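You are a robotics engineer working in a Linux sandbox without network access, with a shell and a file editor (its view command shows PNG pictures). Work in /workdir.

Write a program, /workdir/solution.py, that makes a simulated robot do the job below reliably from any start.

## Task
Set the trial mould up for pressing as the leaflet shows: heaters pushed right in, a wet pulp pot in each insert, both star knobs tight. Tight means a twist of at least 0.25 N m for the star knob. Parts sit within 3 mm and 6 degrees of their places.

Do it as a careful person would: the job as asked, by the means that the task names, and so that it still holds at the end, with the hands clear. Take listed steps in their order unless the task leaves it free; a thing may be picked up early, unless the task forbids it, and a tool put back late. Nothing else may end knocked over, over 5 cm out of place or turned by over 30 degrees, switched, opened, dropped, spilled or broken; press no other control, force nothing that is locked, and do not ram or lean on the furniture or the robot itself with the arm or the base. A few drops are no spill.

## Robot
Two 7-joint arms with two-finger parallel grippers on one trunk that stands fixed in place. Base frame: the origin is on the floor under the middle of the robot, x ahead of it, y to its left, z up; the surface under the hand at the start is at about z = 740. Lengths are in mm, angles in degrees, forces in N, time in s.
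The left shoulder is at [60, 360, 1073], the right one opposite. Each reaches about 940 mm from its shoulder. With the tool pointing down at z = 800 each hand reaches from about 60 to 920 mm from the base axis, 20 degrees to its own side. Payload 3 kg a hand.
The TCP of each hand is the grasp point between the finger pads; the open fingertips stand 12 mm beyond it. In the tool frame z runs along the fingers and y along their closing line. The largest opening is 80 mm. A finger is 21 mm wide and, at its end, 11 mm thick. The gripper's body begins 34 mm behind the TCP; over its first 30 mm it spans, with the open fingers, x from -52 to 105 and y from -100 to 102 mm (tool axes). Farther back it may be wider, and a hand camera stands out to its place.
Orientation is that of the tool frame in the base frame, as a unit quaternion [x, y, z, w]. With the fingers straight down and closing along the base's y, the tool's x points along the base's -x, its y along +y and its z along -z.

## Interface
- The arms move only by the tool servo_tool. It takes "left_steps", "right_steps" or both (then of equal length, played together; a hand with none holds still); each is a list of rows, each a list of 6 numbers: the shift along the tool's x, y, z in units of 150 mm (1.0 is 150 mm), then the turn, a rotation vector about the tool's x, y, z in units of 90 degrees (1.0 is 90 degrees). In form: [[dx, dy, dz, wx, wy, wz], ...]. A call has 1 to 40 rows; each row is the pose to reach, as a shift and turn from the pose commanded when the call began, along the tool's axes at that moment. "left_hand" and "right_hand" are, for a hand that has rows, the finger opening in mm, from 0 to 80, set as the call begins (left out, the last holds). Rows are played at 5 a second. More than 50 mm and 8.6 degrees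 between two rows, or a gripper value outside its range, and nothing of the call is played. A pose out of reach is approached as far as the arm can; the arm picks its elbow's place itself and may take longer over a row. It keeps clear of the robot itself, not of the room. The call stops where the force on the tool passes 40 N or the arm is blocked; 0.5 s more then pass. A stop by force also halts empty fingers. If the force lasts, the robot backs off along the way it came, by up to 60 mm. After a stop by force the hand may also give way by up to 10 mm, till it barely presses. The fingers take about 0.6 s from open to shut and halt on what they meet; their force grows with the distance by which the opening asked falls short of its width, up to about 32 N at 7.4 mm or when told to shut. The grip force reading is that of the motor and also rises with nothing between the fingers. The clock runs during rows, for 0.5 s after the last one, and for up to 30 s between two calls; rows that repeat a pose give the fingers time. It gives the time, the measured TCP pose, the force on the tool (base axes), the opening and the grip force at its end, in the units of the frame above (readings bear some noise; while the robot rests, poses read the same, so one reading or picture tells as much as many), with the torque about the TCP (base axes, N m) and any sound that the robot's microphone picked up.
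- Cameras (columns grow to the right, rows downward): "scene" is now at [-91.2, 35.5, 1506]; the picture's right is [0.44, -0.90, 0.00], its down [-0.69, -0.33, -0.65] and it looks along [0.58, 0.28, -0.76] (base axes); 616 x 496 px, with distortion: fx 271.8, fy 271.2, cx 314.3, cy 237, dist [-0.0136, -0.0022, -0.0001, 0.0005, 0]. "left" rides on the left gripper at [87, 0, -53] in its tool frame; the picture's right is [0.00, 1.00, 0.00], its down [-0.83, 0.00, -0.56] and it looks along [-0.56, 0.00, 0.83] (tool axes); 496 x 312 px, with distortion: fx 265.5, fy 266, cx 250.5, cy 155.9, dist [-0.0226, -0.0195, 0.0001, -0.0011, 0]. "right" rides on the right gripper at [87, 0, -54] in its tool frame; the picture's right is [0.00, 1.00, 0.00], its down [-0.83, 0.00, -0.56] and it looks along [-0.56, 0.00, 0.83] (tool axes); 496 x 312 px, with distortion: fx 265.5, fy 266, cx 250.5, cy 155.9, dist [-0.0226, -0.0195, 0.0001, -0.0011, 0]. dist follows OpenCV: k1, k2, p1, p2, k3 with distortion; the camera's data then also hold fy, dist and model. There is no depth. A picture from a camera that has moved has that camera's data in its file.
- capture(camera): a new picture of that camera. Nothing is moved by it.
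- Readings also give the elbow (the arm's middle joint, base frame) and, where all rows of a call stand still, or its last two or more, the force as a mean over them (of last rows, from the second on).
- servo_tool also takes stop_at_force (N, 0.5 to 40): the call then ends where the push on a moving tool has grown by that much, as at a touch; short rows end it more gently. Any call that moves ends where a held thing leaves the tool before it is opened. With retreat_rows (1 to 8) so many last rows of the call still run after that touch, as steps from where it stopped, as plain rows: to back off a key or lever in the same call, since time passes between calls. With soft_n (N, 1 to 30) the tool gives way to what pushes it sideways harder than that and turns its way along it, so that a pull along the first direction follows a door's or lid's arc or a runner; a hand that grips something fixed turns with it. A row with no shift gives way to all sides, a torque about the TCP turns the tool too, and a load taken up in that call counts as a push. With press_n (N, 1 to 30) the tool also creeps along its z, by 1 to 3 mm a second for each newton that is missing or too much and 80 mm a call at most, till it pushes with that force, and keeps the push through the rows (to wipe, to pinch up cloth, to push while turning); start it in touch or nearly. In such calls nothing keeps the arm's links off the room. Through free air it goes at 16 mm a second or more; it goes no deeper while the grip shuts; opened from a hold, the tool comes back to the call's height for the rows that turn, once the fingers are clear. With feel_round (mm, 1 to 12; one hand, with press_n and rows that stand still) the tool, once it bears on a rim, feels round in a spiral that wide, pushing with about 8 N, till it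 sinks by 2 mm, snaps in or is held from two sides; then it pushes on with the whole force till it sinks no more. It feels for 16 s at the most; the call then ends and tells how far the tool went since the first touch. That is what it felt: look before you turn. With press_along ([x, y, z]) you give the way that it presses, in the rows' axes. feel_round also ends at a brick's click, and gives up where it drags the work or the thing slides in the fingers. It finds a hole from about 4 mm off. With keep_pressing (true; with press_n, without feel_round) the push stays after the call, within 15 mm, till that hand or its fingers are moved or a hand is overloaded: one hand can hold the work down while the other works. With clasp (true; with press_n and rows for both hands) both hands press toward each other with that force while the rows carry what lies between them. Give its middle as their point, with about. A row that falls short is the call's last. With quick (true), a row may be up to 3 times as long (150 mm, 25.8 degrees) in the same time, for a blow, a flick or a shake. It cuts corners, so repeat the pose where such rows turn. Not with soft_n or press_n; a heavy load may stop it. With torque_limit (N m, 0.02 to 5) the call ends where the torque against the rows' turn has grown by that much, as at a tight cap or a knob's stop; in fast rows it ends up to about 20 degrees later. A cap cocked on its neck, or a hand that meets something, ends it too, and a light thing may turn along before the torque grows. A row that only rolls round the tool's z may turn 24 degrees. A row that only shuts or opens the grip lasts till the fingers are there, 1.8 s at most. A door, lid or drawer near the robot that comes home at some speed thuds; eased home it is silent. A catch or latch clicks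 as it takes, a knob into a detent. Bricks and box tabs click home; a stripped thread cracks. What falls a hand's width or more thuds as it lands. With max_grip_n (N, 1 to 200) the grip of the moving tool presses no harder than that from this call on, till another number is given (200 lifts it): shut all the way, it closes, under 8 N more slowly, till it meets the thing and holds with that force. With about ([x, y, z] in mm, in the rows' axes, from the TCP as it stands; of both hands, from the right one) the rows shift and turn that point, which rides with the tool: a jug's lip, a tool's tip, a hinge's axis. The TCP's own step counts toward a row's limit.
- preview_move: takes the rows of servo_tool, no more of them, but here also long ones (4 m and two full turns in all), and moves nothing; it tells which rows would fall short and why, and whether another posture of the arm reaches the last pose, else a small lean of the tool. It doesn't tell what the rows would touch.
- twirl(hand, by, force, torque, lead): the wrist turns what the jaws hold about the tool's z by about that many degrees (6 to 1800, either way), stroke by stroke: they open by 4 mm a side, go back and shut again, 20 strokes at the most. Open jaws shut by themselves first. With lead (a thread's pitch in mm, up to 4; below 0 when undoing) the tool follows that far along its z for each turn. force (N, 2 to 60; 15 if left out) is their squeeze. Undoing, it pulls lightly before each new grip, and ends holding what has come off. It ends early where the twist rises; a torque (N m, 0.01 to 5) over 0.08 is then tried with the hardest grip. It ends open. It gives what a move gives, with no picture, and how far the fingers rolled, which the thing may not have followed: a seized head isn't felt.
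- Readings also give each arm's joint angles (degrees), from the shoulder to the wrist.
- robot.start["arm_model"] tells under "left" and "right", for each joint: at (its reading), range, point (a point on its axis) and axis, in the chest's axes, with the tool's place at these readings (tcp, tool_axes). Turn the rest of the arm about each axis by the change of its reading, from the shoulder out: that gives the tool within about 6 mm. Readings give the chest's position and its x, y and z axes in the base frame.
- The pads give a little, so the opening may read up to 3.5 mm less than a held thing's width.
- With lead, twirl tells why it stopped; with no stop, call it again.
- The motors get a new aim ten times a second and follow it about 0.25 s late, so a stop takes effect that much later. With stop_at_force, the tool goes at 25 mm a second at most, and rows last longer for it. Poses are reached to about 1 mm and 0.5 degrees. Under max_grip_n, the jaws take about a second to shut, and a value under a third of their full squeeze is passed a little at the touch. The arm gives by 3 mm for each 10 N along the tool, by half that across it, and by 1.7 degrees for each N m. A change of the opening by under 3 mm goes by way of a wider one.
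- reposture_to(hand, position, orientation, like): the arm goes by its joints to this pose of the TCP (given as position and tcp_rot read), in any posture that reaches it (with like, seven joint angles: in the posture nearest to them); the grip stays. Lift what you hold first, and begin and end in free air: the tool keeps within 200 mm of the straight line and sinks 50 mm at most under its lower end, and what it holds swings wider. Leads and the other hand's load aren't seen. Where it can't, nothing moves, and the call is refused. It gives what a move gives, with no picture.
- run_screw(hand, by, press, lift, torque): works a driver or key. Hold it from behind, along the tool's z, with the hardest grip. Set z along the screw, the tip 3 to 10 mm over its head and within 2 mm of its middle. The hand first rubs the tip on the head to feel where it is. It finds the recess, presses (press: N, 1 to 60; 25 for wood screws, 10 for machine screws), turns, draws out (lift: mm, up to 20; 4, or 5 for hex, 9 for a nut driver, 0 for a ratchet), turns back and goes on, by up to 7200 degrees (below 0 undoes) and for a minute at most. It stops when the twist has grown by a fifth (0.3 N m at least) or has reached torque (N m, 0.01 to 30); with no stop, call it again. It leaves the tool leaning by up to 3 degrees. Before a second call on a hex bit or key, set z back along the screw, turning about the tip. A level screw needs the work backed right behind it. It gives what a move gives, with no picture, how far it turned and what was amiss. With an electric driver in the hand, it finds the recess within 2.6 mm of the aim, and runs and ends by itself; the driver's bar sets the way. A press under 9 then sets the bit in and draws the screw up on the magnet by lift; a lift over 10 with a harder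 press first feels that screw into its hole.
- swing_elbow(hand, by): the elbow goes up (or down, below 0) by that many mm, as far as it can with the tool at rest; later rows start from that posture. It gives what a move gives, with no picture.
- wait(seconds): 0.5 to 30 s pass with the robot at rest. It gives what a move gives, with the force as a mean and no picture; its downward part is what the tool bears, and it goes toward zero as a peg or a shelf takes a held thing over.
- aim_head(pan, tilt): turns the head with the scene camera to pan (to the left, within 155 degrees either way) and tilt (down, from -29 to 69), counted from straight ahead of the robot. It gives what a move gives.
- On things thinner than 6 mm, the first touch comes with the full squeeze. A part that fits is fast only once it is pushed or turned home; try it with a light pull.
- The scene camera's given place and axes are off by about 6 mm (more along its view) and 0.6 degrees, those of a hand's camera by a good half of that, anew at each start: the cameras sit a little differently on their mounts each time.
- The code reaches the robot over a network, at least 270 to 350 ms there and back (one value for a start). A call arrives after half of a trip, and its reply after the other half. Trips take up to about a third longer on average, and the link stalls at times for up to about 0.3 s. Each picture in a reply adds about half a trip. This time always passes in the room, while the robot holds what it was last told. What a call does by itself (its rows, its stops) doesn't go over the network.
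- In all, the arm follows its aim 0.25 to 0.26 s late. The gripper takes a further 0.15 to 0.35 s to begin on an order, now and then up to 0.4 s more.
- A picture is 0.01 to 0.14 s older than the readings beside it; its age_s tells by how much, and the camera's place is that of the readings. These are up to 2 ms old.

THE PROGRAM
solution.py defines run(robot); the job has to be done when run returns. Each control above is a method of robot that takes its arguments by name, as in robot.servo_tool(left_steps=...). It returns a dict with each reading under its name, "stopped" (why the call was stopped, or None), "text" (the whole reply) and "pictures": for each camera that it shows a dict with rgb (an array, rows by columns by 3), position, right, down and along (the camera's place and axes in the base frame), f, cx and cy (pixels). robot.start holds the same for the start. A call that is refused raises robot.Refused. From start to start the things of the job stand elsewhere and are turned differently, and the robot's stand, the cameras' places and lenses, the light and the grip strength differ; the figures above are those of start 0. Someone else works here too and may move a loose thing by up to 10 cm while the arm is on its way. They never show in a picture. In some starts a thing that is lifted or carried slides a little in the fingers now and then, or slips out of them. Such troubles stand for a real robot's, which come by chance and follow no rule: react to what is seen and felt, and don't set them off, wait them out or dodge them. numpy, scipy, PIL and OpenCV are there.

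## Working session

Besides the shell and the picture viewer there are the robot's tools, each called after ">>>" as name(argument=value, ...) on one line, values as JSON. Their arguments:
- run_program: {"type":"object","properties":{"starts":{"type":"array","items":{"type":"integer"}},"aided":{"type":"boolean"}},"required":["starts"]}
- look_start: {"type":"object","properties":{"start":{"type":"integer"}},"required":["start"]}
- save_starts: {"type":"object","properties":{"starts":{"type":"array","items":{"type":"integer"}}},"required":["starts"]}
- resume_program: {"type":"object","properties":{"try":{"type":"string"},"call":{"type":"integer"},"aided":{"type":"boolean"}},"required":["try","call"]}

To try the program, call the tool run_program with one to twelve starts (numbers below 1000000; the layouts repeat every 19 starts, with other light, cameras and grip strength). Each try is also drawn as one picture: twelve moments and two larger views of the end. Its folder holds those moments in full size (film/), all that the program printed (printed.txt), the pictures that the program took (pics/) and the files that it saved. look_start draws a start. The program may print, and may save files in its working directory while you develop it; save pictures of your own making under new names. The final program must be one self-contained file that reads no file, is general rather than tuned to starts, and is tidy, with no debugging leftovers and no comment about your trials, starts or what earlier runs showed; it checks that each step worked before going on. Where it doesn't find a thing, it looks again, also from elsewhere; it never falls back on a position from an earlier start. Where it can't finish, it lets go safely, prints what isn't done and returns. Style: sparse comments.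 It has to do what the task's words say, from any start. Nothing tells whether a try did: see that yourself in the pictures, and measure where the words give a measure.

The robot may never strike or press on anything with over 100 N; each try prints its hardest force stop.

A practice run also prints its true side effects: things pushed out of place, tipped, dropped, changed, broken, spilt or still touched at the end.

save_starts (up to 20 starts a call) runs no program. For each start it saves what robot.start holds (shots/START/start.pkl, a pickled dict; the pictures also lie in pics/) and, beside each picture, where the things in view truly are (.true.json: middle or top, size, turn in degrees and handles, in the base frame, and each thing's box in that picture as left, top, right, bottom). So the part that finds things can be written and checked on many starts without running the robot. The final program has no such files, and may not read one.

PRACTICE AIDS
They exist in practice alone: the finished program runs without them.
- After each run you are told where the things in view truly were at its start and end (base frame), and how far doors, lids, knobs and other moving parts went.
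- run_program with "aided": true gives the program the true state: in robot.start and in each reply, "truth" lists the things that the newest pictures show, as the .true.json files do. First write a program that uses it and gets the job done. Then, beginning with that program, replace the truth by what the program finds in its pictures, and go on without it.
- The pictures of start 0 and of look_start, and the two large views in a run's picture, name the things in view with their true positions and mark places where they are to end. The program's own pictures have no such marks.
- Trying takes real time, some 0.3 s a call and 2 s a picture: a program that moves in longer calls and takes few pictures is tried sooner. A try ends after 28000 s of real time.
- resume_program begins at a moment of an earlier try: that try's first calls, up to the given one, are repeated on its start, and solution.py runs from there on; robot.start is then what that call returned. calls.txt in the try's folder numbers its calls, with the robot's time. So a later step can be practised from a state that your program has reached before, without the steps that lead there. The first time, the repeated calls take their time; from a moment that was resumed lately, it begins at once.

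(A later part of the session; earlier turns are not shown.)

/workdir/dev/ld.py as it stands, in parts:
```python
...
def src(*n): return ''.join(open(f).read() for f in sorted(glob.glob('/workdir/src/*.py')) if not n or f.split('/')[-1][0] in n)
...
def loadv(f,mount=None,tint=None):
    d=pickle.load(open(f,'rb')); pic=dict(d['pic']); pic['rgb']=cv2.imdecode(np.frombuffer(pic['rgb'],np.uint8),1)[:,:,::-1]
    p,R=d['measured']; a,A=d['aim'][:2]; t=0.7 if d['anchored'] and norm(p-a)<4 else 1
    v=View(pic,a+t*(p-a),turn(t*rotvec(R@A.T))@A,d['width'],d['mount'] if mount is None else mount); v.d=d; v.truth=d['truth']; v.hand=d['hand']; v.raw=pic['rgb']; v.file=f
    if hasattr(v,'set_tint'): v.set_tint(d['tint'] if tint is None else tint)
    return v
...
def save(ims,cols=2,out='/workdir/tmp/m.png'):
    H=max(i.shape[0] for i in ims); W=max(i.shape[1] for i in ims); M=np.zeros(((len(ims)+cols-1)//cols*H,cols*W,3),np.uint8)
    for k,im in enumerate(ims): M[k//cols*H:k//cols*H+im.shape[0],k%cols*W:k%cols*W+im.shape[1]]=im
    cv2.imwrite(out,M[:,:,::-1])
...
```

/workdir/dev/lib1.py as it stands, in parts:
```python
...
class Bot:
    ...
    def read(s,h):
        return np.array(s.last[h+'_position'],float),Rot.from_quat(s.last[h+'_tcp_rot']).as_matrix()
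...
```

```bash
cd /workdir; cat src/g_job.py; cat dev/dbg.py
```

```text
# ---------------------------------------------------------------- the job

STEPS = ([(HEATER, (-63.0, y, 764.0)) for y in POCKETS] + [(SENSOR, (*SENSOR_HOLE, 781.0))]
         + [(INSERT, (0.0, y, 780.0)) for y in POCKETS] + [(POT, (0.0, y, 794.0)) for y in POCKETS]
         + [(SLEEVE, (0.0, y, BASE_TOP)) for y in POSTS] + [(PLATE, (0.0, 0.0, 838.0))]
         + [(KNOB, (0.0, y, 838.0)) for y in POSTS])
# The right camera's x, y, z, the lean and the opening; the left one goes 600 mm beside it.
SURVEY = ((350, -250, 1070, -34, 80), (470, -250, 1070, -24, 20), (580, -250, 1100, -14, 80),
          (580, 50, 1100, -14, 20), (470, 50, 1070, -24, 80), (350, 50, 1070, -34, 20))
PARKED = {"left": vec(392, 650, 980), "right": vec(400, -500, 980)}
LANE_START = -142.0


@dataclass
class Grasp:
    cost: float
    arm: Arm
    part: Part
    yaw: float
    lean: float
    room: float


class Job:
    def __init__(self, robot):
        self.robot, self.bench = robot, Bench()
        self.arms = Arm(robot, "left"), Arm(robot, "right")
        self.calibrated = False

    @property
    def base(self):
        return self.bench.base

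    # ---- moving and looking

    def travel(self, arm, position, yaw, lean=0.0, opening=None):
        """Up, across over everything, and down to a pose."""
        arm.anchor()
        boxes = hand_boxes(max(arm.width, opening or 0), arm.load)
        route = self.bench.route(np.r_[arm.pose], np.r_[position, yaw, lean], boxes)
        across = [(pose[:3], *pose[3:]) for pose in route]
        lift, drop = route[0, 2] - arm.position[2], route[-1, 2] - position[2]
        up = arm.line(route[0, :3], step=25) if lift > 1 else []
        down = [(at_height(position, z), yaw, lean) for z in np.linspace(route[-1, 2], position[2], int(drop / 22) + 2)]
        arm.move(up + across + down, opening)

    def park(self, arm):
        if norm(arm.position - PARKED[arm.name]) > 20:
            self.travel(arm, PARKED[arm.name], 0.0)

    def engage(self, arm):
        for other in self.arms:
            if other is not arm:
                self.park(other)
        return arm

    def survey(self):
        for arm in self.arms:
            arm.anchor()
            if self.base:
                self.park(arm)
        views = {arm: [] for arm in self.arms}
        for x, y, z, lean, opening in SURVEY:
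            goals = [camera_pose(vec(x, y + 300 * (arm.side + 1), z), 0.0, lean) for arm in self.arms]
            paths = [arm.line(*goal) for arm, goal in zip(self.arms, goals)]
            count = max(4, *map(len, paths)) + 2
            rows = {f"{arm.name}_steps": arm.rows((path + path[-1:] * count)[:count]) for arm, path in zip(self.arms, paths)}
            reply = self.robot.servo_tool(left_hand=opening, right_hand=opening, **rows)
            for arm, goal in zip(self.arms, goals):
                arm.took(reply, goal)
                if reply["stopped"]:
                    arm.adopt_reading()
                views[arm].append(arm.look())
        if not self.calibrated:
            self.calibrate(views)
        views = sum(views.values(), [])
        if not self.bench.locate_base(views):
            raise Setback("the mould's base isn't seen")
        self.bench.rebuild(views)
        DBG.bench(self.bench)  #DBG

    def calibrate(self, views):
        mounts = {arm: calibrate(views[arm]) for arm in self.arms}
        if not all(mounts.values()):
            raise Setback("the fingers aren't seen clearly")
        for arm, mount in mounts.items():
            for view in views[arm]:
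                view.place(mount)
            arm.mount, arm.tint = mount, table_tint(views[arm])
            for view in views[arm]:
                view.set_tint(arm.tint)
        self.calibrated = True

    def work_yaw(self, arm, kind):
        return self.base.yaw - 90 * arm.side * (kind is not HEATER)

    def inspect(self, arm, kind, seat):
        """Looks at the base afresh and tells how far a part is from its seat."""
        x, y, _ = seat
        spot = (-75, y / 2, 895) if kind is HEATER else (0, y + 35 * arm.side, 915)
        self.travel(arm, self.base.point(*spot), self.work_yaw(arm, kind), opening=80)
        view = arm.look()
        self.base.fitted.append((kind, seat))
        found, part = self.bench.locate_base([view]), self.base.parts()[-1]
        self.base.fitted.pop()
        if not found:
            raise Setback("the mould's base isn't seen")
        return misplacement(view, part)

    # ---- fetching

    def best_grasp(self, parts, goal=None):
        """The roomiest way to take one of the parts, with an arm that also reaches the goal if one does."""
        options = []
        for part in parts:
            kind = part.kind
            point, boxes = part.place + kind.grip * EZ, hand_boxes(kind.opening)
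            cloud = self.bench.cloud(part, clutter=kind in ROUND)
            yaws = np.arange(0, 360, 10) if kind in ROUND else part.yaw + vec(0, 180)[:1 + (kind is PLATE)]
            for arm, lean in product(self.arms, (0.0, 12.0)):
                middle = arm.middle_yaw(point)
                direct = goal is None or lean == 0 and arm.spare_reach(goal) > 10
                for yaw in middle + wrap(yaws - middle):
                    spare = arm.spare_reach(point, yaw, lean)
                    if spare < 0 or abs(yaw - middle) > 152:
                        continue
                    room = clearance(cloud, point, yaw, lean, boxes)
                    cost = (30 * max(0, 7 - room) + 3 * max(0, 14 - room) + 60 * (not direct) + lean + max(0, 40 - spare) / 4
                            + abs(yaw - self.work_yaw(arm, kind)) / 30 + max(0, abs(yaw - middle) - 120) / 4
                            + norm(point - arm.position) / 150)
                    options.append(Grasp(cost, arm, part, float(yaw), lean, room))
        if not options:
            raise Setback("a part is out of reach")
        return min(options, key=lambda grasp: grasp.cost)

    def sight(self, arm, part):
        """The part as a close look shows it."""
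        view = arm.look()
        shown = self.bench.update(view)
        if part.kind is PLATE:
            plate = refine_plate([view], part)
            plate = plate if plate.score > 0.6 else find_plate([view], [self.base.block(3)])
            shown += [plate] * bool(plate)
        shown = [other for other in shown if other.kind is part.kind]
        if not shown:
            raise Setback(f"the {part.kind.name} isn't where it was")
        seen = min(shown, key=lambda other: norm(other.place - part.place))
        if part.kind in ROUND:
            seen.place = refine_round([view], seen).place
        elif part.kind is PLATE:
            self.bench.parts = [other for other in self.bench.parts if other.kind is not PLATE] + [seen]
        DBG.log("sight", part.kind.name, seen.place, seen.place - part.place, seen.score, seen.yaw, seen.pitch, seen.roll)  #DBG
        return seen

    def pick(self, parts, goal=None):
        """Takes up one of the parts; returns the arm that holds it."""
        for _ in range(4):
            grasp = self.best_grasp(parts, goal)
            DBG.log("grasp", grasp.arm.name, grasp.part.kind.name, grasp.part.place, grasp.yaw, grasp.lean, grasp.room)  #DBG
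            arm, kind, yaw = self.engage(grasp.arm), grasp.part.kind, grasp.yaw
            if grasp.part.tipped:
                raise Setback("the punch plate lies on its edge")
            above = grasp.part.place + (kind.grip + (70 if kind is PLATE else 48)) * EZ
            self.travel(arm, above, yaw, grasp.lean, kind.opening)
            part = self.sight(arm, grasp.part)
            parts = [part]
            point, twist = part.place + kind.grip * EZ, wrap(part.yaw - grasp.part.yaw, 180 if kind is PLATE else 360)
            room = clearance(self.bench.cloud(part, kind in ROUND), point, yaw + twist, grasp.lean, hand_boxes(kind.opening))
            if norm(part.place - grasp.part.place) > 10 or abs(twist) > 8 or room < min(grasp.room - 3, 5):
                continue
            arm.move(arm.line(at_height(point, arm.position[2] - 8), yaw + twist, step=10))
            if arm.touch(point, 6, step=5):
                raise Setback(f"the fingers met something over the {kind.name}")
            arm.grip(kind)
            self.bench.parts.remove(part)
            arm.hold = (part.place - arm.best_position()) @ arm.axes
            arm.look()  #DBG
            return arm
        raise Setback(f"the {parts[0].kind.name} keeps moving")

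    def set_down(self, arm, next_arm=None):
        """Puts what the arm holds on free table, within reach of the arm that is to take it next."""
        kind, near = arm.load, at_height(arm.position, TABLE)
        z = {HEATER: LYING_AXIS, PLATE: 782.0}.get(kind, TABLE) + kind.grip
        cloud, boxes = self.bench.cloud(), hand_boxes(kind.opening, kind)
        for spot in self.bench.free_spots(kind, near):
            spot = at_height(spot, z)
            middle = arm.middle_yaw(spot)
            yaw = np.clip(arm.yaw, middle - 120, middle + 120)
            if (all(25 < user.spare_reach(spot) < 460 for user in (arm, next_arm or self.arms[0]))
                    and clearance(cloud, spot, yaw, arm.lean, boxes) > 10):
                break
        else:
            raise Setback("there is no free room on the table")
        self.travel(arm, spot + 18 * EZ, yaw, arm.lean)
        arm.touch(spot - 6 * EZ, 3, step=3)
        place = at_height(arm.position + arm.axes @ arm.hold, z - kind.grip)
        arm.release()
        self.bench.parts.append(Part(kind, place, yaw=yaw * (kind not in ROUND)))
        arm.rise(z + 48)

    def fetch(self, kind, seat):
        """Takes up a part with an arm that reaches its seat, passing it on by way of the table if need be."""
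        goal = self.base.point(*seat) + 40 * EZ
        parts = self.bench.loose(kind)
        for _ in range(3):
            if not parts:
                raise Setback(f"no {kind.name} is seen")
            arm = self.pick(parts, goal)
            if abs(arm.lean) < 5 and arm.spare_reach(goal) > 10:
                return arm
            self.set_down(arm, max(self.arms, key=lambda other: other.spare_reach(goal)))
            parts = self.bench.parts[-1:]
        raise Setback(f"the {kind.name} can't be brought to its seat")

    def clear_lane(self, y):
        boxes = hand_boxes(HEATER.opening, HEATER)
        lane = [self.base.point(x, y, 764) for x in np.linspace(LANE_START, -75, 8)]
        for _ in range(6):
            blocking = [part for part in self.bench.parts if part.kind is not HEATER
                        and min(clearance(part.top(), point, self.base.yaw, 0, boxes) for point in lane) < 10]
            if not blocking:
                return
            self.set_down(self.pick(blocking))
        raise Setback("the way to the heater bores isn't clear")

    # ---- fitting

    def fit_heater(self, seat):
        _, y, z = seat
        self.clear_lane(y)
        arm = self.fetch(HEATER, seat)
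        yaw = self.base.yaw

        def at(x, dy=0.0, dz=0.0):
            return self.base.point(x, y + dy, z + dz) - tool_axes(yaw) @ (arm.hold * vec(1, 0, 1))

        self.travel(arm, at(LANE_START, dz=45), yaw)
        arm.look()  #DBG
        if arm.touch(at(LANE_START), 5, step=5):
            raise Setback("the heater met something before the base")
        for dy, dz in ((0, 0), (0, 3), (0, -3), (3, 0), (-3, 0), (0, 6), (3, 4), (-3, 4), (3, -3), (-3, -3), (0, 9), (0, -6)):
            if dy or dz:
                arm.move(arm.line(at(LANE_START + 3, dy, dz), step=5))
            if not arm.touch(at(-120, dy, dz), 5, step=3) or self.base.local(arm.position)[0] > -126:
                break
            arm.move(arm.line(arm.position - 6 * heading(yaw), step=6))
        else:
            raise Setback("the heater doesn't find its bore")
        arm.touch(at(-76), 14, step=5)
        if self.base.local(arm.position)[0] < -100:
            arm.play(arm.line(at(LANE_START), step=5), stop_at_force=20)
            raise Setback("the heater sticks in its bore")
        arm.release()
        self.push_heater(arm, seat, self.base.local(arm.position)[0])
        return arm

    def push_heater(self, arm, seat, head):
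        """Pushes a heater home with the shut fingertips."""
        _, y, z = seat
        arm.move(arm.line(self.base.point(head - 32, y, z), self.base.yaw, step=15))
        arm.play([arm.pose] * 3, 0)
        arm.touch(self.base.point(-78, y, z), 22, step=3)
        arm.move(arm.line(arm.position - 14 * heading(arm.yaw), step=10))
        arm.rise(815)

    def present(self, arm, seat):
        """Brings the held part over its seat; returns the TCP's place at which it will be home."""
        kind, yaw = arm.load, self.work_yaw(arm, arm.load)
        self.travel(arm, self.base.point(seat[0], seat[1], 900), yaw)
        view = arm.look()
        expected = Part(kind, view.tcp + view.tool @ arm.hold, yaw=yaw)
        held = refine_plate([view], expected) if kind is PLATE else find_held(view, expected)
        DBG.log("held", kind.name, arm.hold, (held.place - expected.place) @ view.tool, held.score, held.yaw - yaw, held.pitch, held.roll)  #DBG
        held = expected
        view.paint(view.clear, held.solid(3))
        if kind is not PLATE:
            self.base.refit([view])
        return self.base.point(*seat) - (held.place - view.tcp)

    def fit_upright(self, kind, seat):
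        arm = self.fetch(kind, seat)
        home = self.present(arm, seat)
        arm.move(arm.line(home + {SENSOR: 20, INSERT: 21, POT: 35, SLEEVE: 64, PLATE: 36}[kind] * EZ, step=20))
        if kind is POT:
            if not arm.touch(home - 2 * EZ, 3) or arm.position[2] > home[2] + 14:
                raise Setback("the pot doesn't go into its insert")
        else:
            force = 12 if kind is PLATE else 8
            arm.touch(home - 7 * EZ, force, step=3.5)
            for search in ({}, {"feel_round": 5}, {"feel_round": 8}):
                if arm.position[2] > home[2] + 3.5:
                    arm.play([arm.pose] * 4, press_n=10, **search)
                    arm.touch(at_height(arm.position, home[2] - 7), force, step=3.5)
            if arm.position[2] > home[2] + 4.5:
                raise Setback(f"the {kind.name} doesn't go home")
        arm.release()
        arm.rise(890)
        return arm

    def fit_knob(self, seat):
        arm = self.fetch(KNOB, seat)
        home = self.present(arm, seat)
        arm.move(arm.line(home + 18 * EZ, step=20))
        if not arm.touch(home, 4, step=2):
            raise Setback("the star knob doesn't meet its post")
        arm.load = None
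        self.tighten(arm)
        return arm

    def tighten(self, arm):
        tight = False
        for _ in range(7):
            reply = self.robot.twirl(hand=arm.name, by=900, force=15, torque=0.4, lead=1.25)
            arm.took(reply, arm.pose)
            arm.adopt_reading()
            tight = "rose to the torque" in (reply["stopped"] or "")
            if tight:
                break
        arm.rise(900)
        if not tight:
            raise Setback("the star knob doesn't get tight")

    def recover(self):
        for arm in self.arms:
            if self.base and arm.position[2] < 890:
                arm.rise(arm.position[2] + 50)
            if arm.load:
                self.set_down(arm)
        self.survey()

    def complete(self, kind, seat):
        for attempt in range(5):
            try:
                if attempt or not self.base:
                    self.recover()
                if attempt and kind is not KNOB and self.inspect(self.engage(self.arms[0]), kind, seat) < 2.5:
                    self.base.fitted.append((kind, seat))
                    return None
                if kind is HEATER:
                    arm = self.fit_heater(seat)
                elif kind is KNOB:
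                    arm = self.fit_knob(seat)
                else:
                    arm = self.fit_upright(kind, seat)
                if self.inspect(arm, kind, seat) > 3:
                    raise Setback(f"the {kind.name} isn't seen in its seat")
                self.base.fitted.append((kind, seat))
                return None
            except Setback as setback:
                trouble = setback
                DBG.setback(setback)  #DBG
        return trouble

    def leave(self):
        for arm in self.arms:
            if self.base:
                self.park(arm)


def run(robot):
    job = Job(robot)
    for i, (kind, seat) in enumerate(STEPS):
        DBG.log("STEP", i, kind.name, seat)  #DBG
        trouble = job.complete(kind, seat)
        if trouble:
            print(f"Not done from the {kind.name} on: {trouble}.")
            break
    job.leave()
import pickle, time
class _Dbg:
    def __init__(s): s.n=0; s.truth=None; s.quiet=False
    def log(s,*a):
        with open('log.txt','a') as f: print(*a,file=f)
    def move(s,a):
        r=a.reply; p,R=a.measured; s.clock=r['clock']
        extra=[l[:110] for l in r['text'].split('\n') if l and not l.startswith(('left_','right_','chest','head','clock','left joints','right joints','stops so far'))]
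        import sys
        f=sys._getframe(2); names=[]
        while f and len(names)<4 and f.f_code.co_name!='run': names.append(f.f_code.co_name); f=f.f_back
        s.log(f"  M {r['clock']:.1f} {a.name[0]} {'<'.join(names)} aim",np.round(a.position,1),f"{a.yaw:.0f} {a.lean:.0f} d",np.round(p-a.position,1),'r',np.round(rotvec(R@a.axes.T),1),'F',a.reading('contact_force'),'T',a.reading('wrist_torque'),'w',a.width,a.reading('gripper_force'),extra or '')
    def picture(s,a,r):
        s.n+=1; s.truth=r.get('truth')
        pic=dict(r['pictures'][a.name]); pic['rgb']=cv2.imencode('.png',pic['rgb'][:,:,::-1])[1].tobytes()
        pickle.dump(dict(pic=pic,truth=s.truth,hand=a.name,aim=(a.position,a.axes,a.yaw,a.lean),anchored=a.anchored,measured=a.measured,width=a.width,mount=a.mount,tint=a.tint,load=getattr(a.load,'name',None),clock=a.reply['clock']),open(f'v{s.n:03d}.pkl','wb'))
        s.log(f"  P v{s.n:03d}",*[f"{t['name'][-6:]} {t['centre']} y{t['yaw']:.0f} t{t['tilt']}" for t in (s.truth or []) if norm((vec(*t['centre'])-a.position)[:2])<45])
    def bench(s,b):
        s.log('BENCH',b.base.centre,round(b.base.yaw,1),[(p.kind.name[-6:],p.place.round().tolist(),round(p.yaw),round(p.roll)) for p in b.parts])
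    def setback(s,e):
        s.log('SETBACK',e); print(f"{s.clock:.0f} SB",str(e)[:70])
DBG=_Dbg()
np.set_printoptions(precision=2,suppress=True,linewidth=200)
```

```bash
cd /workdir; cat src/c_calib.py; cat dev/ld.py dev/lg.py dev/st.py dev/mont.py; python3 dev/st.py 023; ls runs/023_start30 | head -30; ls start0/pics shots | head -60
```

```text
NOMINAL_MOUNT = (vec(86.6, 0, -53.5), turn(-34.3 * EY) @ np.c_[EY, -EX, EZ])
PAD_FACE, PAD_TIP, PAD_BACK, PAD_OUTER, FINGER_OUTER = 9.0, 10.5, -4.7, 9.4, 14.4


def finger_edges(opening, extra):
    edges = []
    for side in (-1, 1):
        def point(out, z):
            return PAD_FACE, side * (opening / 2 + extra + out), z
        edges += [segment(point(PAD_OUTER, PAD_BACK + 3), point(PAD_OUTER, PAD_TIP - 2), 8),
                  segment(point(FINGER_OUTER, PAD_BACK + 3), point(FINGER_OUTER, PAD_TIP - 2), 5),
                  segment(point(2.5, PAD_TIP), point(PAD_OUTER - 1, PAD_TIP), 7),
                  segment(point(6.5, PAD_BACK), point(PAD_OUTER - 1, PAD_BACK), 3)]
    return join(edges)


def rough_camera_shift(views):
    """Slides a pattern of dark pads and light fingers over the pictures."""
    y, z = np.meshgrid(np.arange(-80, 80.1, 0.5), np.arange(-22, 32.1, 0.5))
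    plane = np.stack([np.full_like(y, PAD_FACE), y, z], -1)
    sums = [cv2.integral(np.log(view.colour(view.tcp + plane @ view.tool.T).mean(-1) + 10)) for view in views]
    dy, dz = np.meshgrid(np.arange(-11, 11.1, 0.5), np.arange(-13, 13.1, 0.5))

    def contrast(table, opening, stretch):
        def mean(y0, y1, z0, z1):
            a, b = (np.rint((v + dy + 80) * 2).astype(int) for v in np.sort((opening / 2 + vec(y0, y1)) * stretch))
            c, d = (np.rint((v + dz + 22) * 2).astype(int) for v in (z0, z1))
            return (table[d, b] - table[d, a] - table[c, b] + table[c, a]) / ((b - a) * (d - c))
        low, high = PAD_BACK, PAD_TIP
        return (2 * (mean(10, 14, low + 1, high - 1) - mean(6, 9.5, low + 1, high - 1))
                + mean(7, 9.5, low - 3, low - 0.5) - mean(7, 9.5, low + 0.5, low + 3)
                + np.maximum(mean(2, 9, high + 0.5, high + 3) - mean(2, 9, high - 3, high - 0.5), 0))

    scales = np.arange(0.88, 1.121, 0.01)
    scores = np.array([sum(contrast(table, view.opening, side * scale) for view, table in zip(views, sums)
                           for side in (-1, 1)) for scale in scales])
    k, row, column = np.unravel_index(scores.argmax(), scores.shape)
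    pad = vec(PAD_FACE, 0, (PAD_TIP + PAD_BACK) / 2)
    return (pad - NOMINAL_MOUNT[0]) - (pad + vec(0, dy[row, column], dz[row, column]) - NOMINAL_MOUNT[0]) / scales[k]


def calibrate(views):
    """The camera's true mount, from the fingers in pictures placed with the nominal one."""
    place, axes = NOMINAL_MOUNT

    def model(view, p):
        points, tangents = finger_edges(view.opening, p[6])
        back = turn(p[3:6])
        return view.tcp + (place + (points - place - p[:3]) @ back) @ view.tool.T, tangents @ back @ view.tool.T

    p, share, _ = fit_edges(views, model, np.r_[rough_camera_shift(views), 0, 0, 0, 0],
                            vec(3, 3, 3, 0.3, 0.3, 0.3, 0.1), (3, 2, 1.5), [np.ones_like(v.clear) for v in views])
    DBG.log("calib", p, share)  #DBG
    return (place + p[:3], turn(p[3:6]) @ axes) if share > 0.6 else None


import pickle,sys,glob,time
def src(*n): return ''.join(open(f).read() for f in sorted(glob.glob('/workdir/src/*.py')) if not n or f.split('/')[-1][0] in n)
class _D:
    def log(s,*a):
        if VERB: print(*a)
VERB=False
DBG=_D()
def loadv(f,mount=None,tint=None):
    d=pickle.load(open(f,'rb')); pic=dict(d['pic']); pic['rgb']=cv2.imdecode(np.frombuffer(pic['rgb'],np.uint8),1)[:,:,::-1]
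    p,R=d['measured']; a,A=d['aim'][:2]; t=0.7 if d['anchored'] and norm(p-a)<4 else 1
    v=View(pic,a+t*(p-a),turn(t*rotvec(R@A.T))@A,d['width'],d['mount'] if mount is None else mount); v.d=d; v.truth=d['truth']; v.hand=d['hand']; v.raw=pic['rgb']; v.file=f
    if hasattr(v,'set_tint'): v.set_tint(d['tint'] if tint is None else tint)
    return v
def draw(v,P,s=3,col=(255,0,0),im=None):
    if im is None: im=cv2.resize(np.ascontiguousarray(v.raw),None,fx=s,fy=s,interpolation=cv2.INTER_CUBIC)
    for u in v.project(P): cv2.circle(im,tuple(np.round((np.clip(u,-99,999)+.5)*s*16-8).astype(int).tolist()),16,col,-1,cv2.LINE_AA,4)
    return im
def save(ims,cols=2,out='/workdir/tmp/m.png'):
    H=max(i.shape[0] for i in ims); W=max(i.shape[1] for i in ims); M=np.zeros(((len(ims)+cols-1)//cols*H,cols*W,3),np.uint8)
    for k,im in enumerate(ims): M[k//cols*H:k//cols*H+im.shape[0],k%cols*W:k%cols*W+im.shape[1]]=im
    cv2.imwrite(out,M[:,:,::-1])
def survey(run,n=12):
    V=[loadv(f,NOMINAL_MOUNT) for f in sorted(glob.glob(f'/workdir/runs/{run}/v*.pkl'))[:n]]
    for h in('left','right'):
        W=[v for v in V if v.hand==h]; m=calibrate(W)
        for v in W: v.place(m)
        t=table_tint(W)
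        for v in W: v.set_tint(t); v.mount=m; v.tint=t
    T=[]
    for v in V:
        for t in v.truth or []:
            if not any(t['name']==u['name'] and norm(vec(*t['centre'])-u['centre'])<6 for u in T): T.append(t)
    return V,T
def cached(run):
    import os
    f=f'/workdir/tmp/sv_{run}.pkl'
    if not os.path.exists(f): pickle.dump(survey(run),open(f,'wb'))
    return pickle.load(open(f,'rb'))
import sys,re
L=open(f'/workdir/runs/{sys.argv[1]}/log.txt').read().split('\n')
t0,t1=float(sys.argv[2]),float(sys.argv[3]); t=0
for l in L:
    m=re.match(r'  M ([\d.]+)',l)
    if m: t=float(m[1])
    if t0<=t<=t1 and 'survey<' not in l and not re.match(r'  P v\d+$',l) and not l.startswith(('plates','leaflet','calib')):
        l=l.replace('play<','').replace('move<','').replace('<complete','').replace("stopped in row","row").replace("the force on the tool changed by as much as was asked; the commanded pose","TOUCH")
        l=re.sub(r' r \[.*?\]','',l) if len(sys.argv)<5 else l
        l=re.sub(r' T \[.*?\]','',l) if len(sys.argv)<5 else l
        l=re.sub(r'\((left|right) hand\)','',l); l=re.sub(r'\s+',' ',l).replace('[ ','[').replace(' ]',']')
        print(l[:230])
import sys,glob,re
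for d in sorted(glob.glob(f'/workdir/runs/{sys.argv[1]}_*')):
    L=open(d+'/log.txt').read().split('\n')
    step=[l for l in L if l.startswith('STEP')][-1]
    print(d.split('/')[-1],step,[l[8:60] for l in L if l.startswith('SETBACK')])
import cv2,numpy as np,sys
def mont(files,out,s=1.6,cols=2,flip=True,labels=True):
    ims=[]
    for f in files:
        im=cv2.imread(f) if isinstance(f,str) else f
        if flip and im.shape[0]==312: im=im[::-1,::-1]
        im=cv2.resize(im,None,fx=s,fy=s,interpolation=cv2.INTER_CUBIC)
        if labels and isinstance(f,str): cv2.putText(im,f.split('/')[-1],(5,im.shape[0]-8),0,0.55,(0,255,255),1)
        ims.append(im)
    H=max(i.shape[0] for i in ims); W=max(i.shape[1] for i in ims)
    rows=(len(ims)+cols-1)//cols
    M=np.zeros((rows*H,cols*W,3),np.uint8)
    for k,im in enumerate(ims): M[k//cols*H:k//cols*H+im.shape[0],k%cols*W:k%cols*W+im.shape[1]]=im
    cv2.imwrite(out,M)
if __name__=='__main__':
    mont(sys.argv[4:],sys.argv[1],float(sys.argv[2]),int(sys.argv[3]))
023_start29 STEP 3 sensor (-38.0, -32.0, 781.0) ["the sensor isn't where it was", 'no sensor is seen', 'no sensor is seen', 'no sensor is seen', 'no sensor is seen', 'no sensor is seen']
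023_start30 STEP 2 heater (-63.0, 64.0, 764.0) ['the fingers met something over the heater', 'the fingers missed the heater', 'the fingers missed the heater', 'the fingers missed the heater', 'the fingers missed the heater']
023_start31 STEP 8 pot (0.0, 0.0, 794.0) ['the insert slipped from the fingers', 'the fingers missed the pot', 'the pot slipped from the fingers', 'the left arm stopped: fell short', 'the left arm stopped: fell short', 'the left arm stopped: fell short']
023_start32 STEP 0 heater (-63.0, -64.0, 764.0) ['the heater met something before the base', 'the heater met something before the base', 'the fingers missed the heater', 'the heater met something before the base', 'the heater slipped from the fingers']
023_start33 STEP 12 punch plate (0.0, 0.0, 838.0) ['the fingers met something over the punch plate']
023_start35 STEP 12 punch plate (0.0, 0.0, 838.0) ['the fingers met something over the punch plate']
023_start36 STEP 14 star knob (0.0, 110.0, 838.0) ["the heater isn't where it was", "the heater isn't seen in its seat"]
023_start37 STEP 2 heater (-63.0, 64.0, 764.0) ['the heater slipped from the fingers', "the heater doesn't find its bore", 'the fingers missed the heater', 'the left arm stopped: stopped in row 9 (left hand): ', 'the left arm stopped: stopped in row 9 (left hand): ']
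calls.txt
film
film.png
log.txt
pics
printed.txt
solution.py
v001.pkl
v002.pkl
v003.pkl
v004.pkl
v005.pkl
v006.pkl
v007.pkl
v008.pkl
v009.pkl
v010.pkl
v011.pkl
v012.pkl
v013.pkl
v014.pkl
v015.pkl
v016.pkl
v017.pkl
v018.pkl
v019.pkl
v020.pkl
v021.pkl
v022.pkl
v023.pkl
shots:
0
1
10
11
12
13
14
15
16
17
18
2
3
4
5
6
7
8
9

start0/pics:
000_left.json
000_left.png
000_right.json
000_right.png
000_scene.json
000_scene.png
```

View /workdir/start0/pics/000_scene.png

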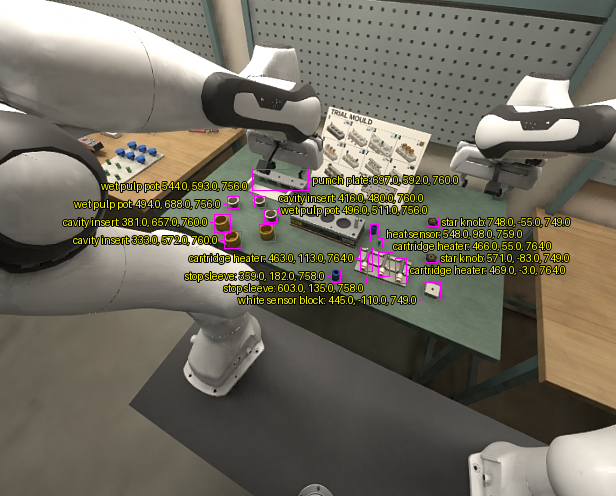

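```bash
cd /workdir; python3 dev/lg.py 023_start29 0 50; echo; python3 dev/lg.py 023_start30 130 160 x
```

```text
STEP 0 heater (-63.0, -64.0, 764.0)
 P v009 lp pot [539.0, 671.0, 756.0] y57 t0
 P v010 heater [552.0, 24.0, 764.0] y-97 t90
base fit [604.64 250.16 0.05 -1.73] 0.87 637
BENCH [604.64 250.16 0.] 0.1 [('heater', [509.0, -29.0, 764.0], -7, 0), ('heater', [502.0, -87.0, 764.0], -7, 0), ('heater', [516.0, 28.0, 764.0], -7, 0), ('sensor', [492.0, 126.0, 740.0], 0, 0), ('insert', [466.0, 442.0, 740.0], 
grasp right sensor [491.7 125.73 740.] 40.0 0.0 14.0
 M 45.9 r travel<pick aim [491.7 125.7 816.] 40 0 d [1.3 0.4 0.] F [-0.2, 1.0, -0.2] w 35.5 0.0 
SETBACK the sensor isn't where it was
 M 48.2 r rise<recover aim [491.7 125.7 866.] 40 0 d [1.6 -1.2 1.5] F [0.4, -0.5, -0.2] w 35.5 0.0 

 M 130.9 r touch<pick<clear_lane aim [451.2 199.4 770.] 130 0 d [0.5 0.3 0.1] r [0. -0.3 -0.1] F [0.0, -0.1, 0.6] T [0.0, 0.01, 0.01] w 72.1 0.1 
 M 132.9 r grip<pick<clear_lane aim [451.2 199.4 770.] 130 0 d [0.6 0.1 0.2] r [-0.1 -0.2 -0.1] F [-0.2, -0.5, -0.2] T [0.01, 0.0, 0.0] w 51.6 30.8 
 P v022 insert [450.0, 201.0, 760.0] y24 t0
 M 137.1 r travel<set_down aim [416. 304. 788.] 130 0 d [0.3 -1. -0.1] r [-0.1 -0.2 -0.1] F [-0.1, -0.5, -4.0] T [-0.02, -0.04, -0.01] w 51.6 31.3 
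 M 139.5 r touch<set_down<clear_lane aim [416. 304. 764.] 130 0 d [0. 0.5 5.6] r [-0.1 -0.2 -0.1] F [0.1, -0.4, -3.3] T [0.06, -0.03, 0.01] w 51.6 30.7 ['row 8 : TOUCH now l']
 M 141.3 r release<set_down<clear_lane aim [416. 304. 769.6] 130 0 d [0. 0.5 0.] r [-0.1 -0.2 -0.1] F [0.5, 0.6, 0.8] T [0.01, -0.05, 0.02] w 66.5 0.1 
 M 142.8 r rise<set_down aim [416. 304. 818.] 130 0 d [0.9 -0.6 -1.2] r [0. -0.3 -0.1] F [-1.2, 0.4, -0.3] T [-0.03, 0.0, 0.0] w 66.5 0.1 
grasp right heater [549.91 -93.69 764.] -11.199999999999989 12.0 2.9503679738772277
 M 143.8 r anchor<travel<pick<fetch aim [416. 304. 818.] 130 0 d [0.6 -0.6 -1.6] r [-0.1 -0.2 -0.1] F [0.5, -0.6, 0.2] T [0.01, 0.03, -0.06] w 66.5 0.1 
 M 150.6 r travel<pick aim [549.9 -93.7 812.] -11 12 d [-0. -0.5 0.8] r [-0.1 -0.1 0.1] F [0.0, -0.5, -0.1] T [0.02, 0.01, -0.02] w 36.5 0.1 
 P v023 heater [584.0, -100.0, 764.0] y-101 t90
sight heater [549.05 -92.28 764.] [-0.86 1.41 0.] 0.6363944472181002 -11.99999999999999 0.0 0.0
 M 152.6 r pick<fetch aim [549.1 -92.3 804.] -12 12 d [0.3 -1.3 0.] r [0.1 -0.2 -0.1] F [-0.5, -0.4, 0.6] T [-0.04, 0.0, 0.0] w 36.5 0.0 
 M 155.1 r touch<pick<fetch aim [549.1 -92.3 764.] -12 12 d [-0.6 0.1 5.5] r [0.2 -0.3 -0.1] F [-1.0, -0.5, 1.3] T [0.14, -0.01, 0.03] w 36.5 0.1 ['row 8 : TOUCH now l']
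SETBACK the fingers met something over the heater
 M 156.5 r rise<recover aim [549.1 -92.3 819.5] -12 12 d [-1.5 -1.6 -1.4] r [0.1 -0.2 -0.1] F [0.7, -0.5, 0.3] T [0.0, 0.02, 0.02] w 36.5 0.1 
```

```bash
cd /workdir; grep -n "" runs/023_start29/log.txt | sed -n 1,60p | grep -v "survey<" | cut -c1-600; grep BENCH runs/023_start30/log.txt | cut -c1-900; cat runs/023_start30/printed.txt; cat runs/023_start29/printed.txt; ls runs/023_start29/film runs/023_start29/pics | head -40
```

```text
1:STEP 0 heater (-63.0, -64.0, 764.0)
5:  P v001
7:  P v002
9:  P v003
11:  P v004
13:  P v005
15:  P v006
17:  P v007
19:  P v008
21:  P v009 lp pot [539.0, 671.0, 756.0] y57 t0
23:  P v010 heater [552.0, 24.0, 764.0] y-97 t90
25:  P v011
27:  P v012
28:calib [-0.89 -0.2   0.15  0.16  0.03  0.17 -0.04] 0.9021739130434783
29:calib [ 1.59  1.61 -3.45 -0.13  0.06 -0.13 -0.07] 0.927536231884058
30:base fit [604.64 250.16   0.05  -1.73] 0.87 637
31:leaflet (array([792., 160., 740.]), 4) 2.225
32:plates [(array([749., 576., 781.]), np.float64(0.93), array([-5.,  2.,  1.])), (array([749., 576., 781.]), np.float64(0.94), array([-5.,  2.,  1.]))]
33:BENCH [604.64 250.16   0.  ] 0.1 [('heater', [509.0, -29.0, 764.0], -7, 0), ('heater', [502.0, -87.0, 764.0], -7, 0), ('heater', [516.0, 28.0, 764.0], -7, 0), ('sensor', [492.0, 126.0, 740.0], 0, 0), ('insert', [466.0, 442.0, 740.0], 0, 0), ('insert', [423.0, 544.0, 740.0], 0, 0), ('insert', [450.0, 686.0, 740.0], 0, 0), ('pot', [537.0, 673.0, 740.0], 0, 0), ('pot', [573.0, 572.0, 740.0], 0, 0), ('pot', [606.0, 484.0, 740.0], 0, 0), ('sleeve', [694.0, 108.0, 740.0], 0, 0), ('sleeve', [710.0, -179.0, 740.0], 0, 0), ('r knob', [575.0, -166.0, 740.0], 0, 0), ('r knob', [650.0, -57.0, 740.0], 0
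34:grasp right sensor [491.7  125.73 740.  ] 40.0 0.0 14.0
35:  M 45.9 r play<move<travel<pick aim [491.7 125.7 816. ] 40 0 d [1.3 0.4 0. ] r [-0.1 -0.  -0.1] F [-0.2, 1.0, -0.2] T [-0.03, -0.01, 0.0] w 35.5 0.0 
36:  P v013
37:SETBACK the sensor isn't where it was
38:  M 48.2 r play<move<rise<recover aim [491.7 125.7 866. ] 40 0 d [ 1.6 -1.2  1.5] r [-0.1 -0.  -0.1] F [0.4, -0.5, -0.2] T [-0.04, -0.03, 0.0] w 35.5 0.0 
39:  M 56.9 r play<move<travel<park aim [ 400. -500.  980.] 0 0 d [ 2.9 -0.2 -0.2] r [-0.2 -0.1  0.2] F [-0.2, 0.3, -0.4] T [0.03, 0.0, -0.01] w 35.5 0.1 
41:  P v014
43:  P v015
45:  P v016
47:  P v017
49:  P v018
51:  P v019
53:  P v020
55:  P v021
57:  P v022 lp pot [539.0, 671.0, 756.0] y57 t0
59:  P v023 heater [552.0, 24.0, 764.0] y-97 t90
BENCH [604.59 100.52   0.  ] -0.1 [('heater', [527.0, -204.0, 764.0], -11, 0), ('heater', [550.0, -91.0, 764.0], -12, 0), ('heater', [539.0, -148.0, 764.0], -12, 0), ('sensor', [701.0, -73.0, 740.0], 0, 0), ('insert', [434.0, 596.0, 740.0], 0, 0), ('insert', [462.0, 444.0, 740.0], 0, 0), ('insert', [452.0, 201.0, 740.0], 0, 0), ('pot', [515.0, 345.0, 740.0], 0, 0), ('pot', [554.0, 580.0, 740.0], 0, 0), ('pot', [560.0, 450.0, 740.0], 0, 0), ('sleeve', [731.0, -136.0, 740.0], 0, 0), ('sleeve', [785.0, -19.0, 740.0], 0, 0), ('r knob', [571.0, -308.0, 740.0], 0, 0), ('r knob', [733.0, -370.0, 740.0], 0, 0), (' plate', [706.0, 376.0, 786.0], 77, 0)]
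BENCH [604.55 100.99   0.  ] -0.1 [('heater', [550.0, -92.0, 764.0], -12, 0), ('sensor', [700.0, -74.0, 740.0], 0, 0), ('insert', [434.0, 595.0, 740.0], 0, 0), ('insert', [416.0, 307.0, 740.0], 0, 0), ('insert', [463.0, 443.0, 740.0], 0, 0), ('pot', [516.0, 345.0, 740.0], 0, 0), ('pot', [555.0, 580.0, 740.0], 0, 0), ('pot', [561.0, 449.0, 740.0], 0, 0), ('sleeve', [730.0, -135.0, 740.0], 0, 0), ('sleeve', [785.0, -19.0, 740.0], 0, 0), ('r knob', [570.0, -307.0, 740.0], 0, 0), ('r knob', [733.0, -370.0, 740.0], 0, 0), (' plate', [705.0, 376.0, 787.0], 78, 1)]
BENCH [605.06 100.62   0.  ] -0.0 [('heater', [445.0, -91.0, 764.0], -12, 0), ('sensor', [698.0, -72.0, 740.0], 0, 0), ('insert', [415.0, 306.0, 740.0], 0, 0), ('insert', [434.0, 595.0, 740.0], 0, 0), ('insert', [462.0, 445.0, 740.0], 0, 0), ('pot', [515.0, 345.0, 740.0], 0, 0), ('pot', [554.0, 581.0, 740.0], 0, 0), ('pot', [560.0, 448.0, 740.0], 0, 0), ('sleeve', [731.0, -136.0, 740.0], 0, 0), ('sleeve', [786.0, -20.0, 740.0], 0, 0), ('r knob', [571.0, -308.0, 740.0], 0, 0), ('r knob', [734.0, -371.0, 740.0], 0, 0), (' plate', [706.0, 376.0, 786.0], 78, -1)]
BENCH [604.83 101.09   0.  ] -0.1 [('heater', [450.0, -81.0, 764.0], -17, 0), ('sensor', [700.0, -74.0, 740.0], 0, 0), ('insert', [434.0, 595.0, 740.0], 0, 0), ('insert', [415.0, 307.0, 740.0], 0, 0), ('insert', [462.0, 445.0, 740.0], 0, 0), ('pot', [515.0, 345.0, 740.0], 0, 0), ('pot', [555.0, 581.0, 740.0], 0, 0), ('pot', [561.0, 449.0, 740.0], 0, 0), ('sleeve', [732.0, -135.0, 740.0], 0, 0), ('sleeve', [785.0, -20.0, 740.0], 0, 0), ('r knob', [572.0, -307.0, 740.0], 0, 0), ('r knob', [734.0, -370.0, 740.0], 0, 0), (' plate', [706.0, 376.0, 787.0], 78, 0)]
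BENCH [604.54 100.12   0.  ] -0.2 [('heater', [447.0, -96.0, 764.0], -14, 0), ('sensor', [699.0, -72.0, 740.0], 0, 0), ('insert', [415.0, 305.0, 740.0], 0, 0), ('insert', [434.0, 594.0, 740.0], 0, 0), ('insert', [462.0, 444.0, 740.0], 0, 0), ('pot', [515.0, 344.0, 740.0], 0, 0), ('pot', [555.0, 579.0, 740.0], 0, 0), ('pot', [561.0, 447.0, 740.0], 0, 0), ('sleeve', [731.0, -135.0, 740.0], 0, 0), ('sleeve', [787.0, -21.0, 740.0], 0, 0), ('r knob', [572.0, -307.0, 740.0], 0, 0), ('r knob', [734.0, -370.0, 740.0], 0, 0), (' plate', [705.0, 375.0, 787.0], 78, 0)]
155 SB the fingers met something over the heater
252 SB the fingers missed the heater
332 SB the fingers missed the heater
410 SB the fingers missed the heater
489 SB the fingers missed the heater
Not done from the heater on: the fingers missed the heater.
46 SB the sensor isn't where it was
229 SB no sensor is seen
283 SB no sensor is seen
339 SB no sensor is seen
394 SB no sensor is seen
449 SB no sensor is seen
Not done from the sensor on: no sensor is seen.
runs/023_start29/film:
00_0s.png
01_18s.png
02_57s.png
03_98s.png
04_119s.png
05_144s.png
06_177s.png
07_210s.png
08_250s.png
09_332s.png
10_395s.png
11_456s.png

runs/023_start29/pics:
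000_left.json
000_left.png
000_right.json
000_right.png
000_scene.json
000_scene.png
005_left.json
005_left.png
006_right.json
006_right.png
008_left.json
008_left.png
009_right.json
009_right.png
012_left.json
012_left.png
013_right.json
013_right.png
015_left.json
015_left.png
016_right.json
016_right.png
019_left.json
019_left.png
020_right.json
```

```bash
cd /workdir; cat > tmp/show.py <<'E'
import sys
exec(open('/workdir/dev/ld.py').read()); exec(src())
run=sys.argv[1]; s=float(sys.argv[2]); cols=int(sys.argv[3])
ims=[]
for n in sys.argv[4:]:
    v=loadv(f'/workdir/runs/{run}/v{int(n):03d}.pkl')
    im=cv2.resize(np.ascontiguousarray(v.raw),None,fx=s,fy=s,interpolation=cv2.INTER_CUBIC)
    cv2.putText(im,n,(5,15),0,0.55,(255,255,0),1)
    ims.append(im)
save(ims,cols)
E
cp tmp/show.py dev/show.py; python3 dev/show.py 023_start29 1.5 2 7 10 11 12 13 14
```

```text
(no output)
```

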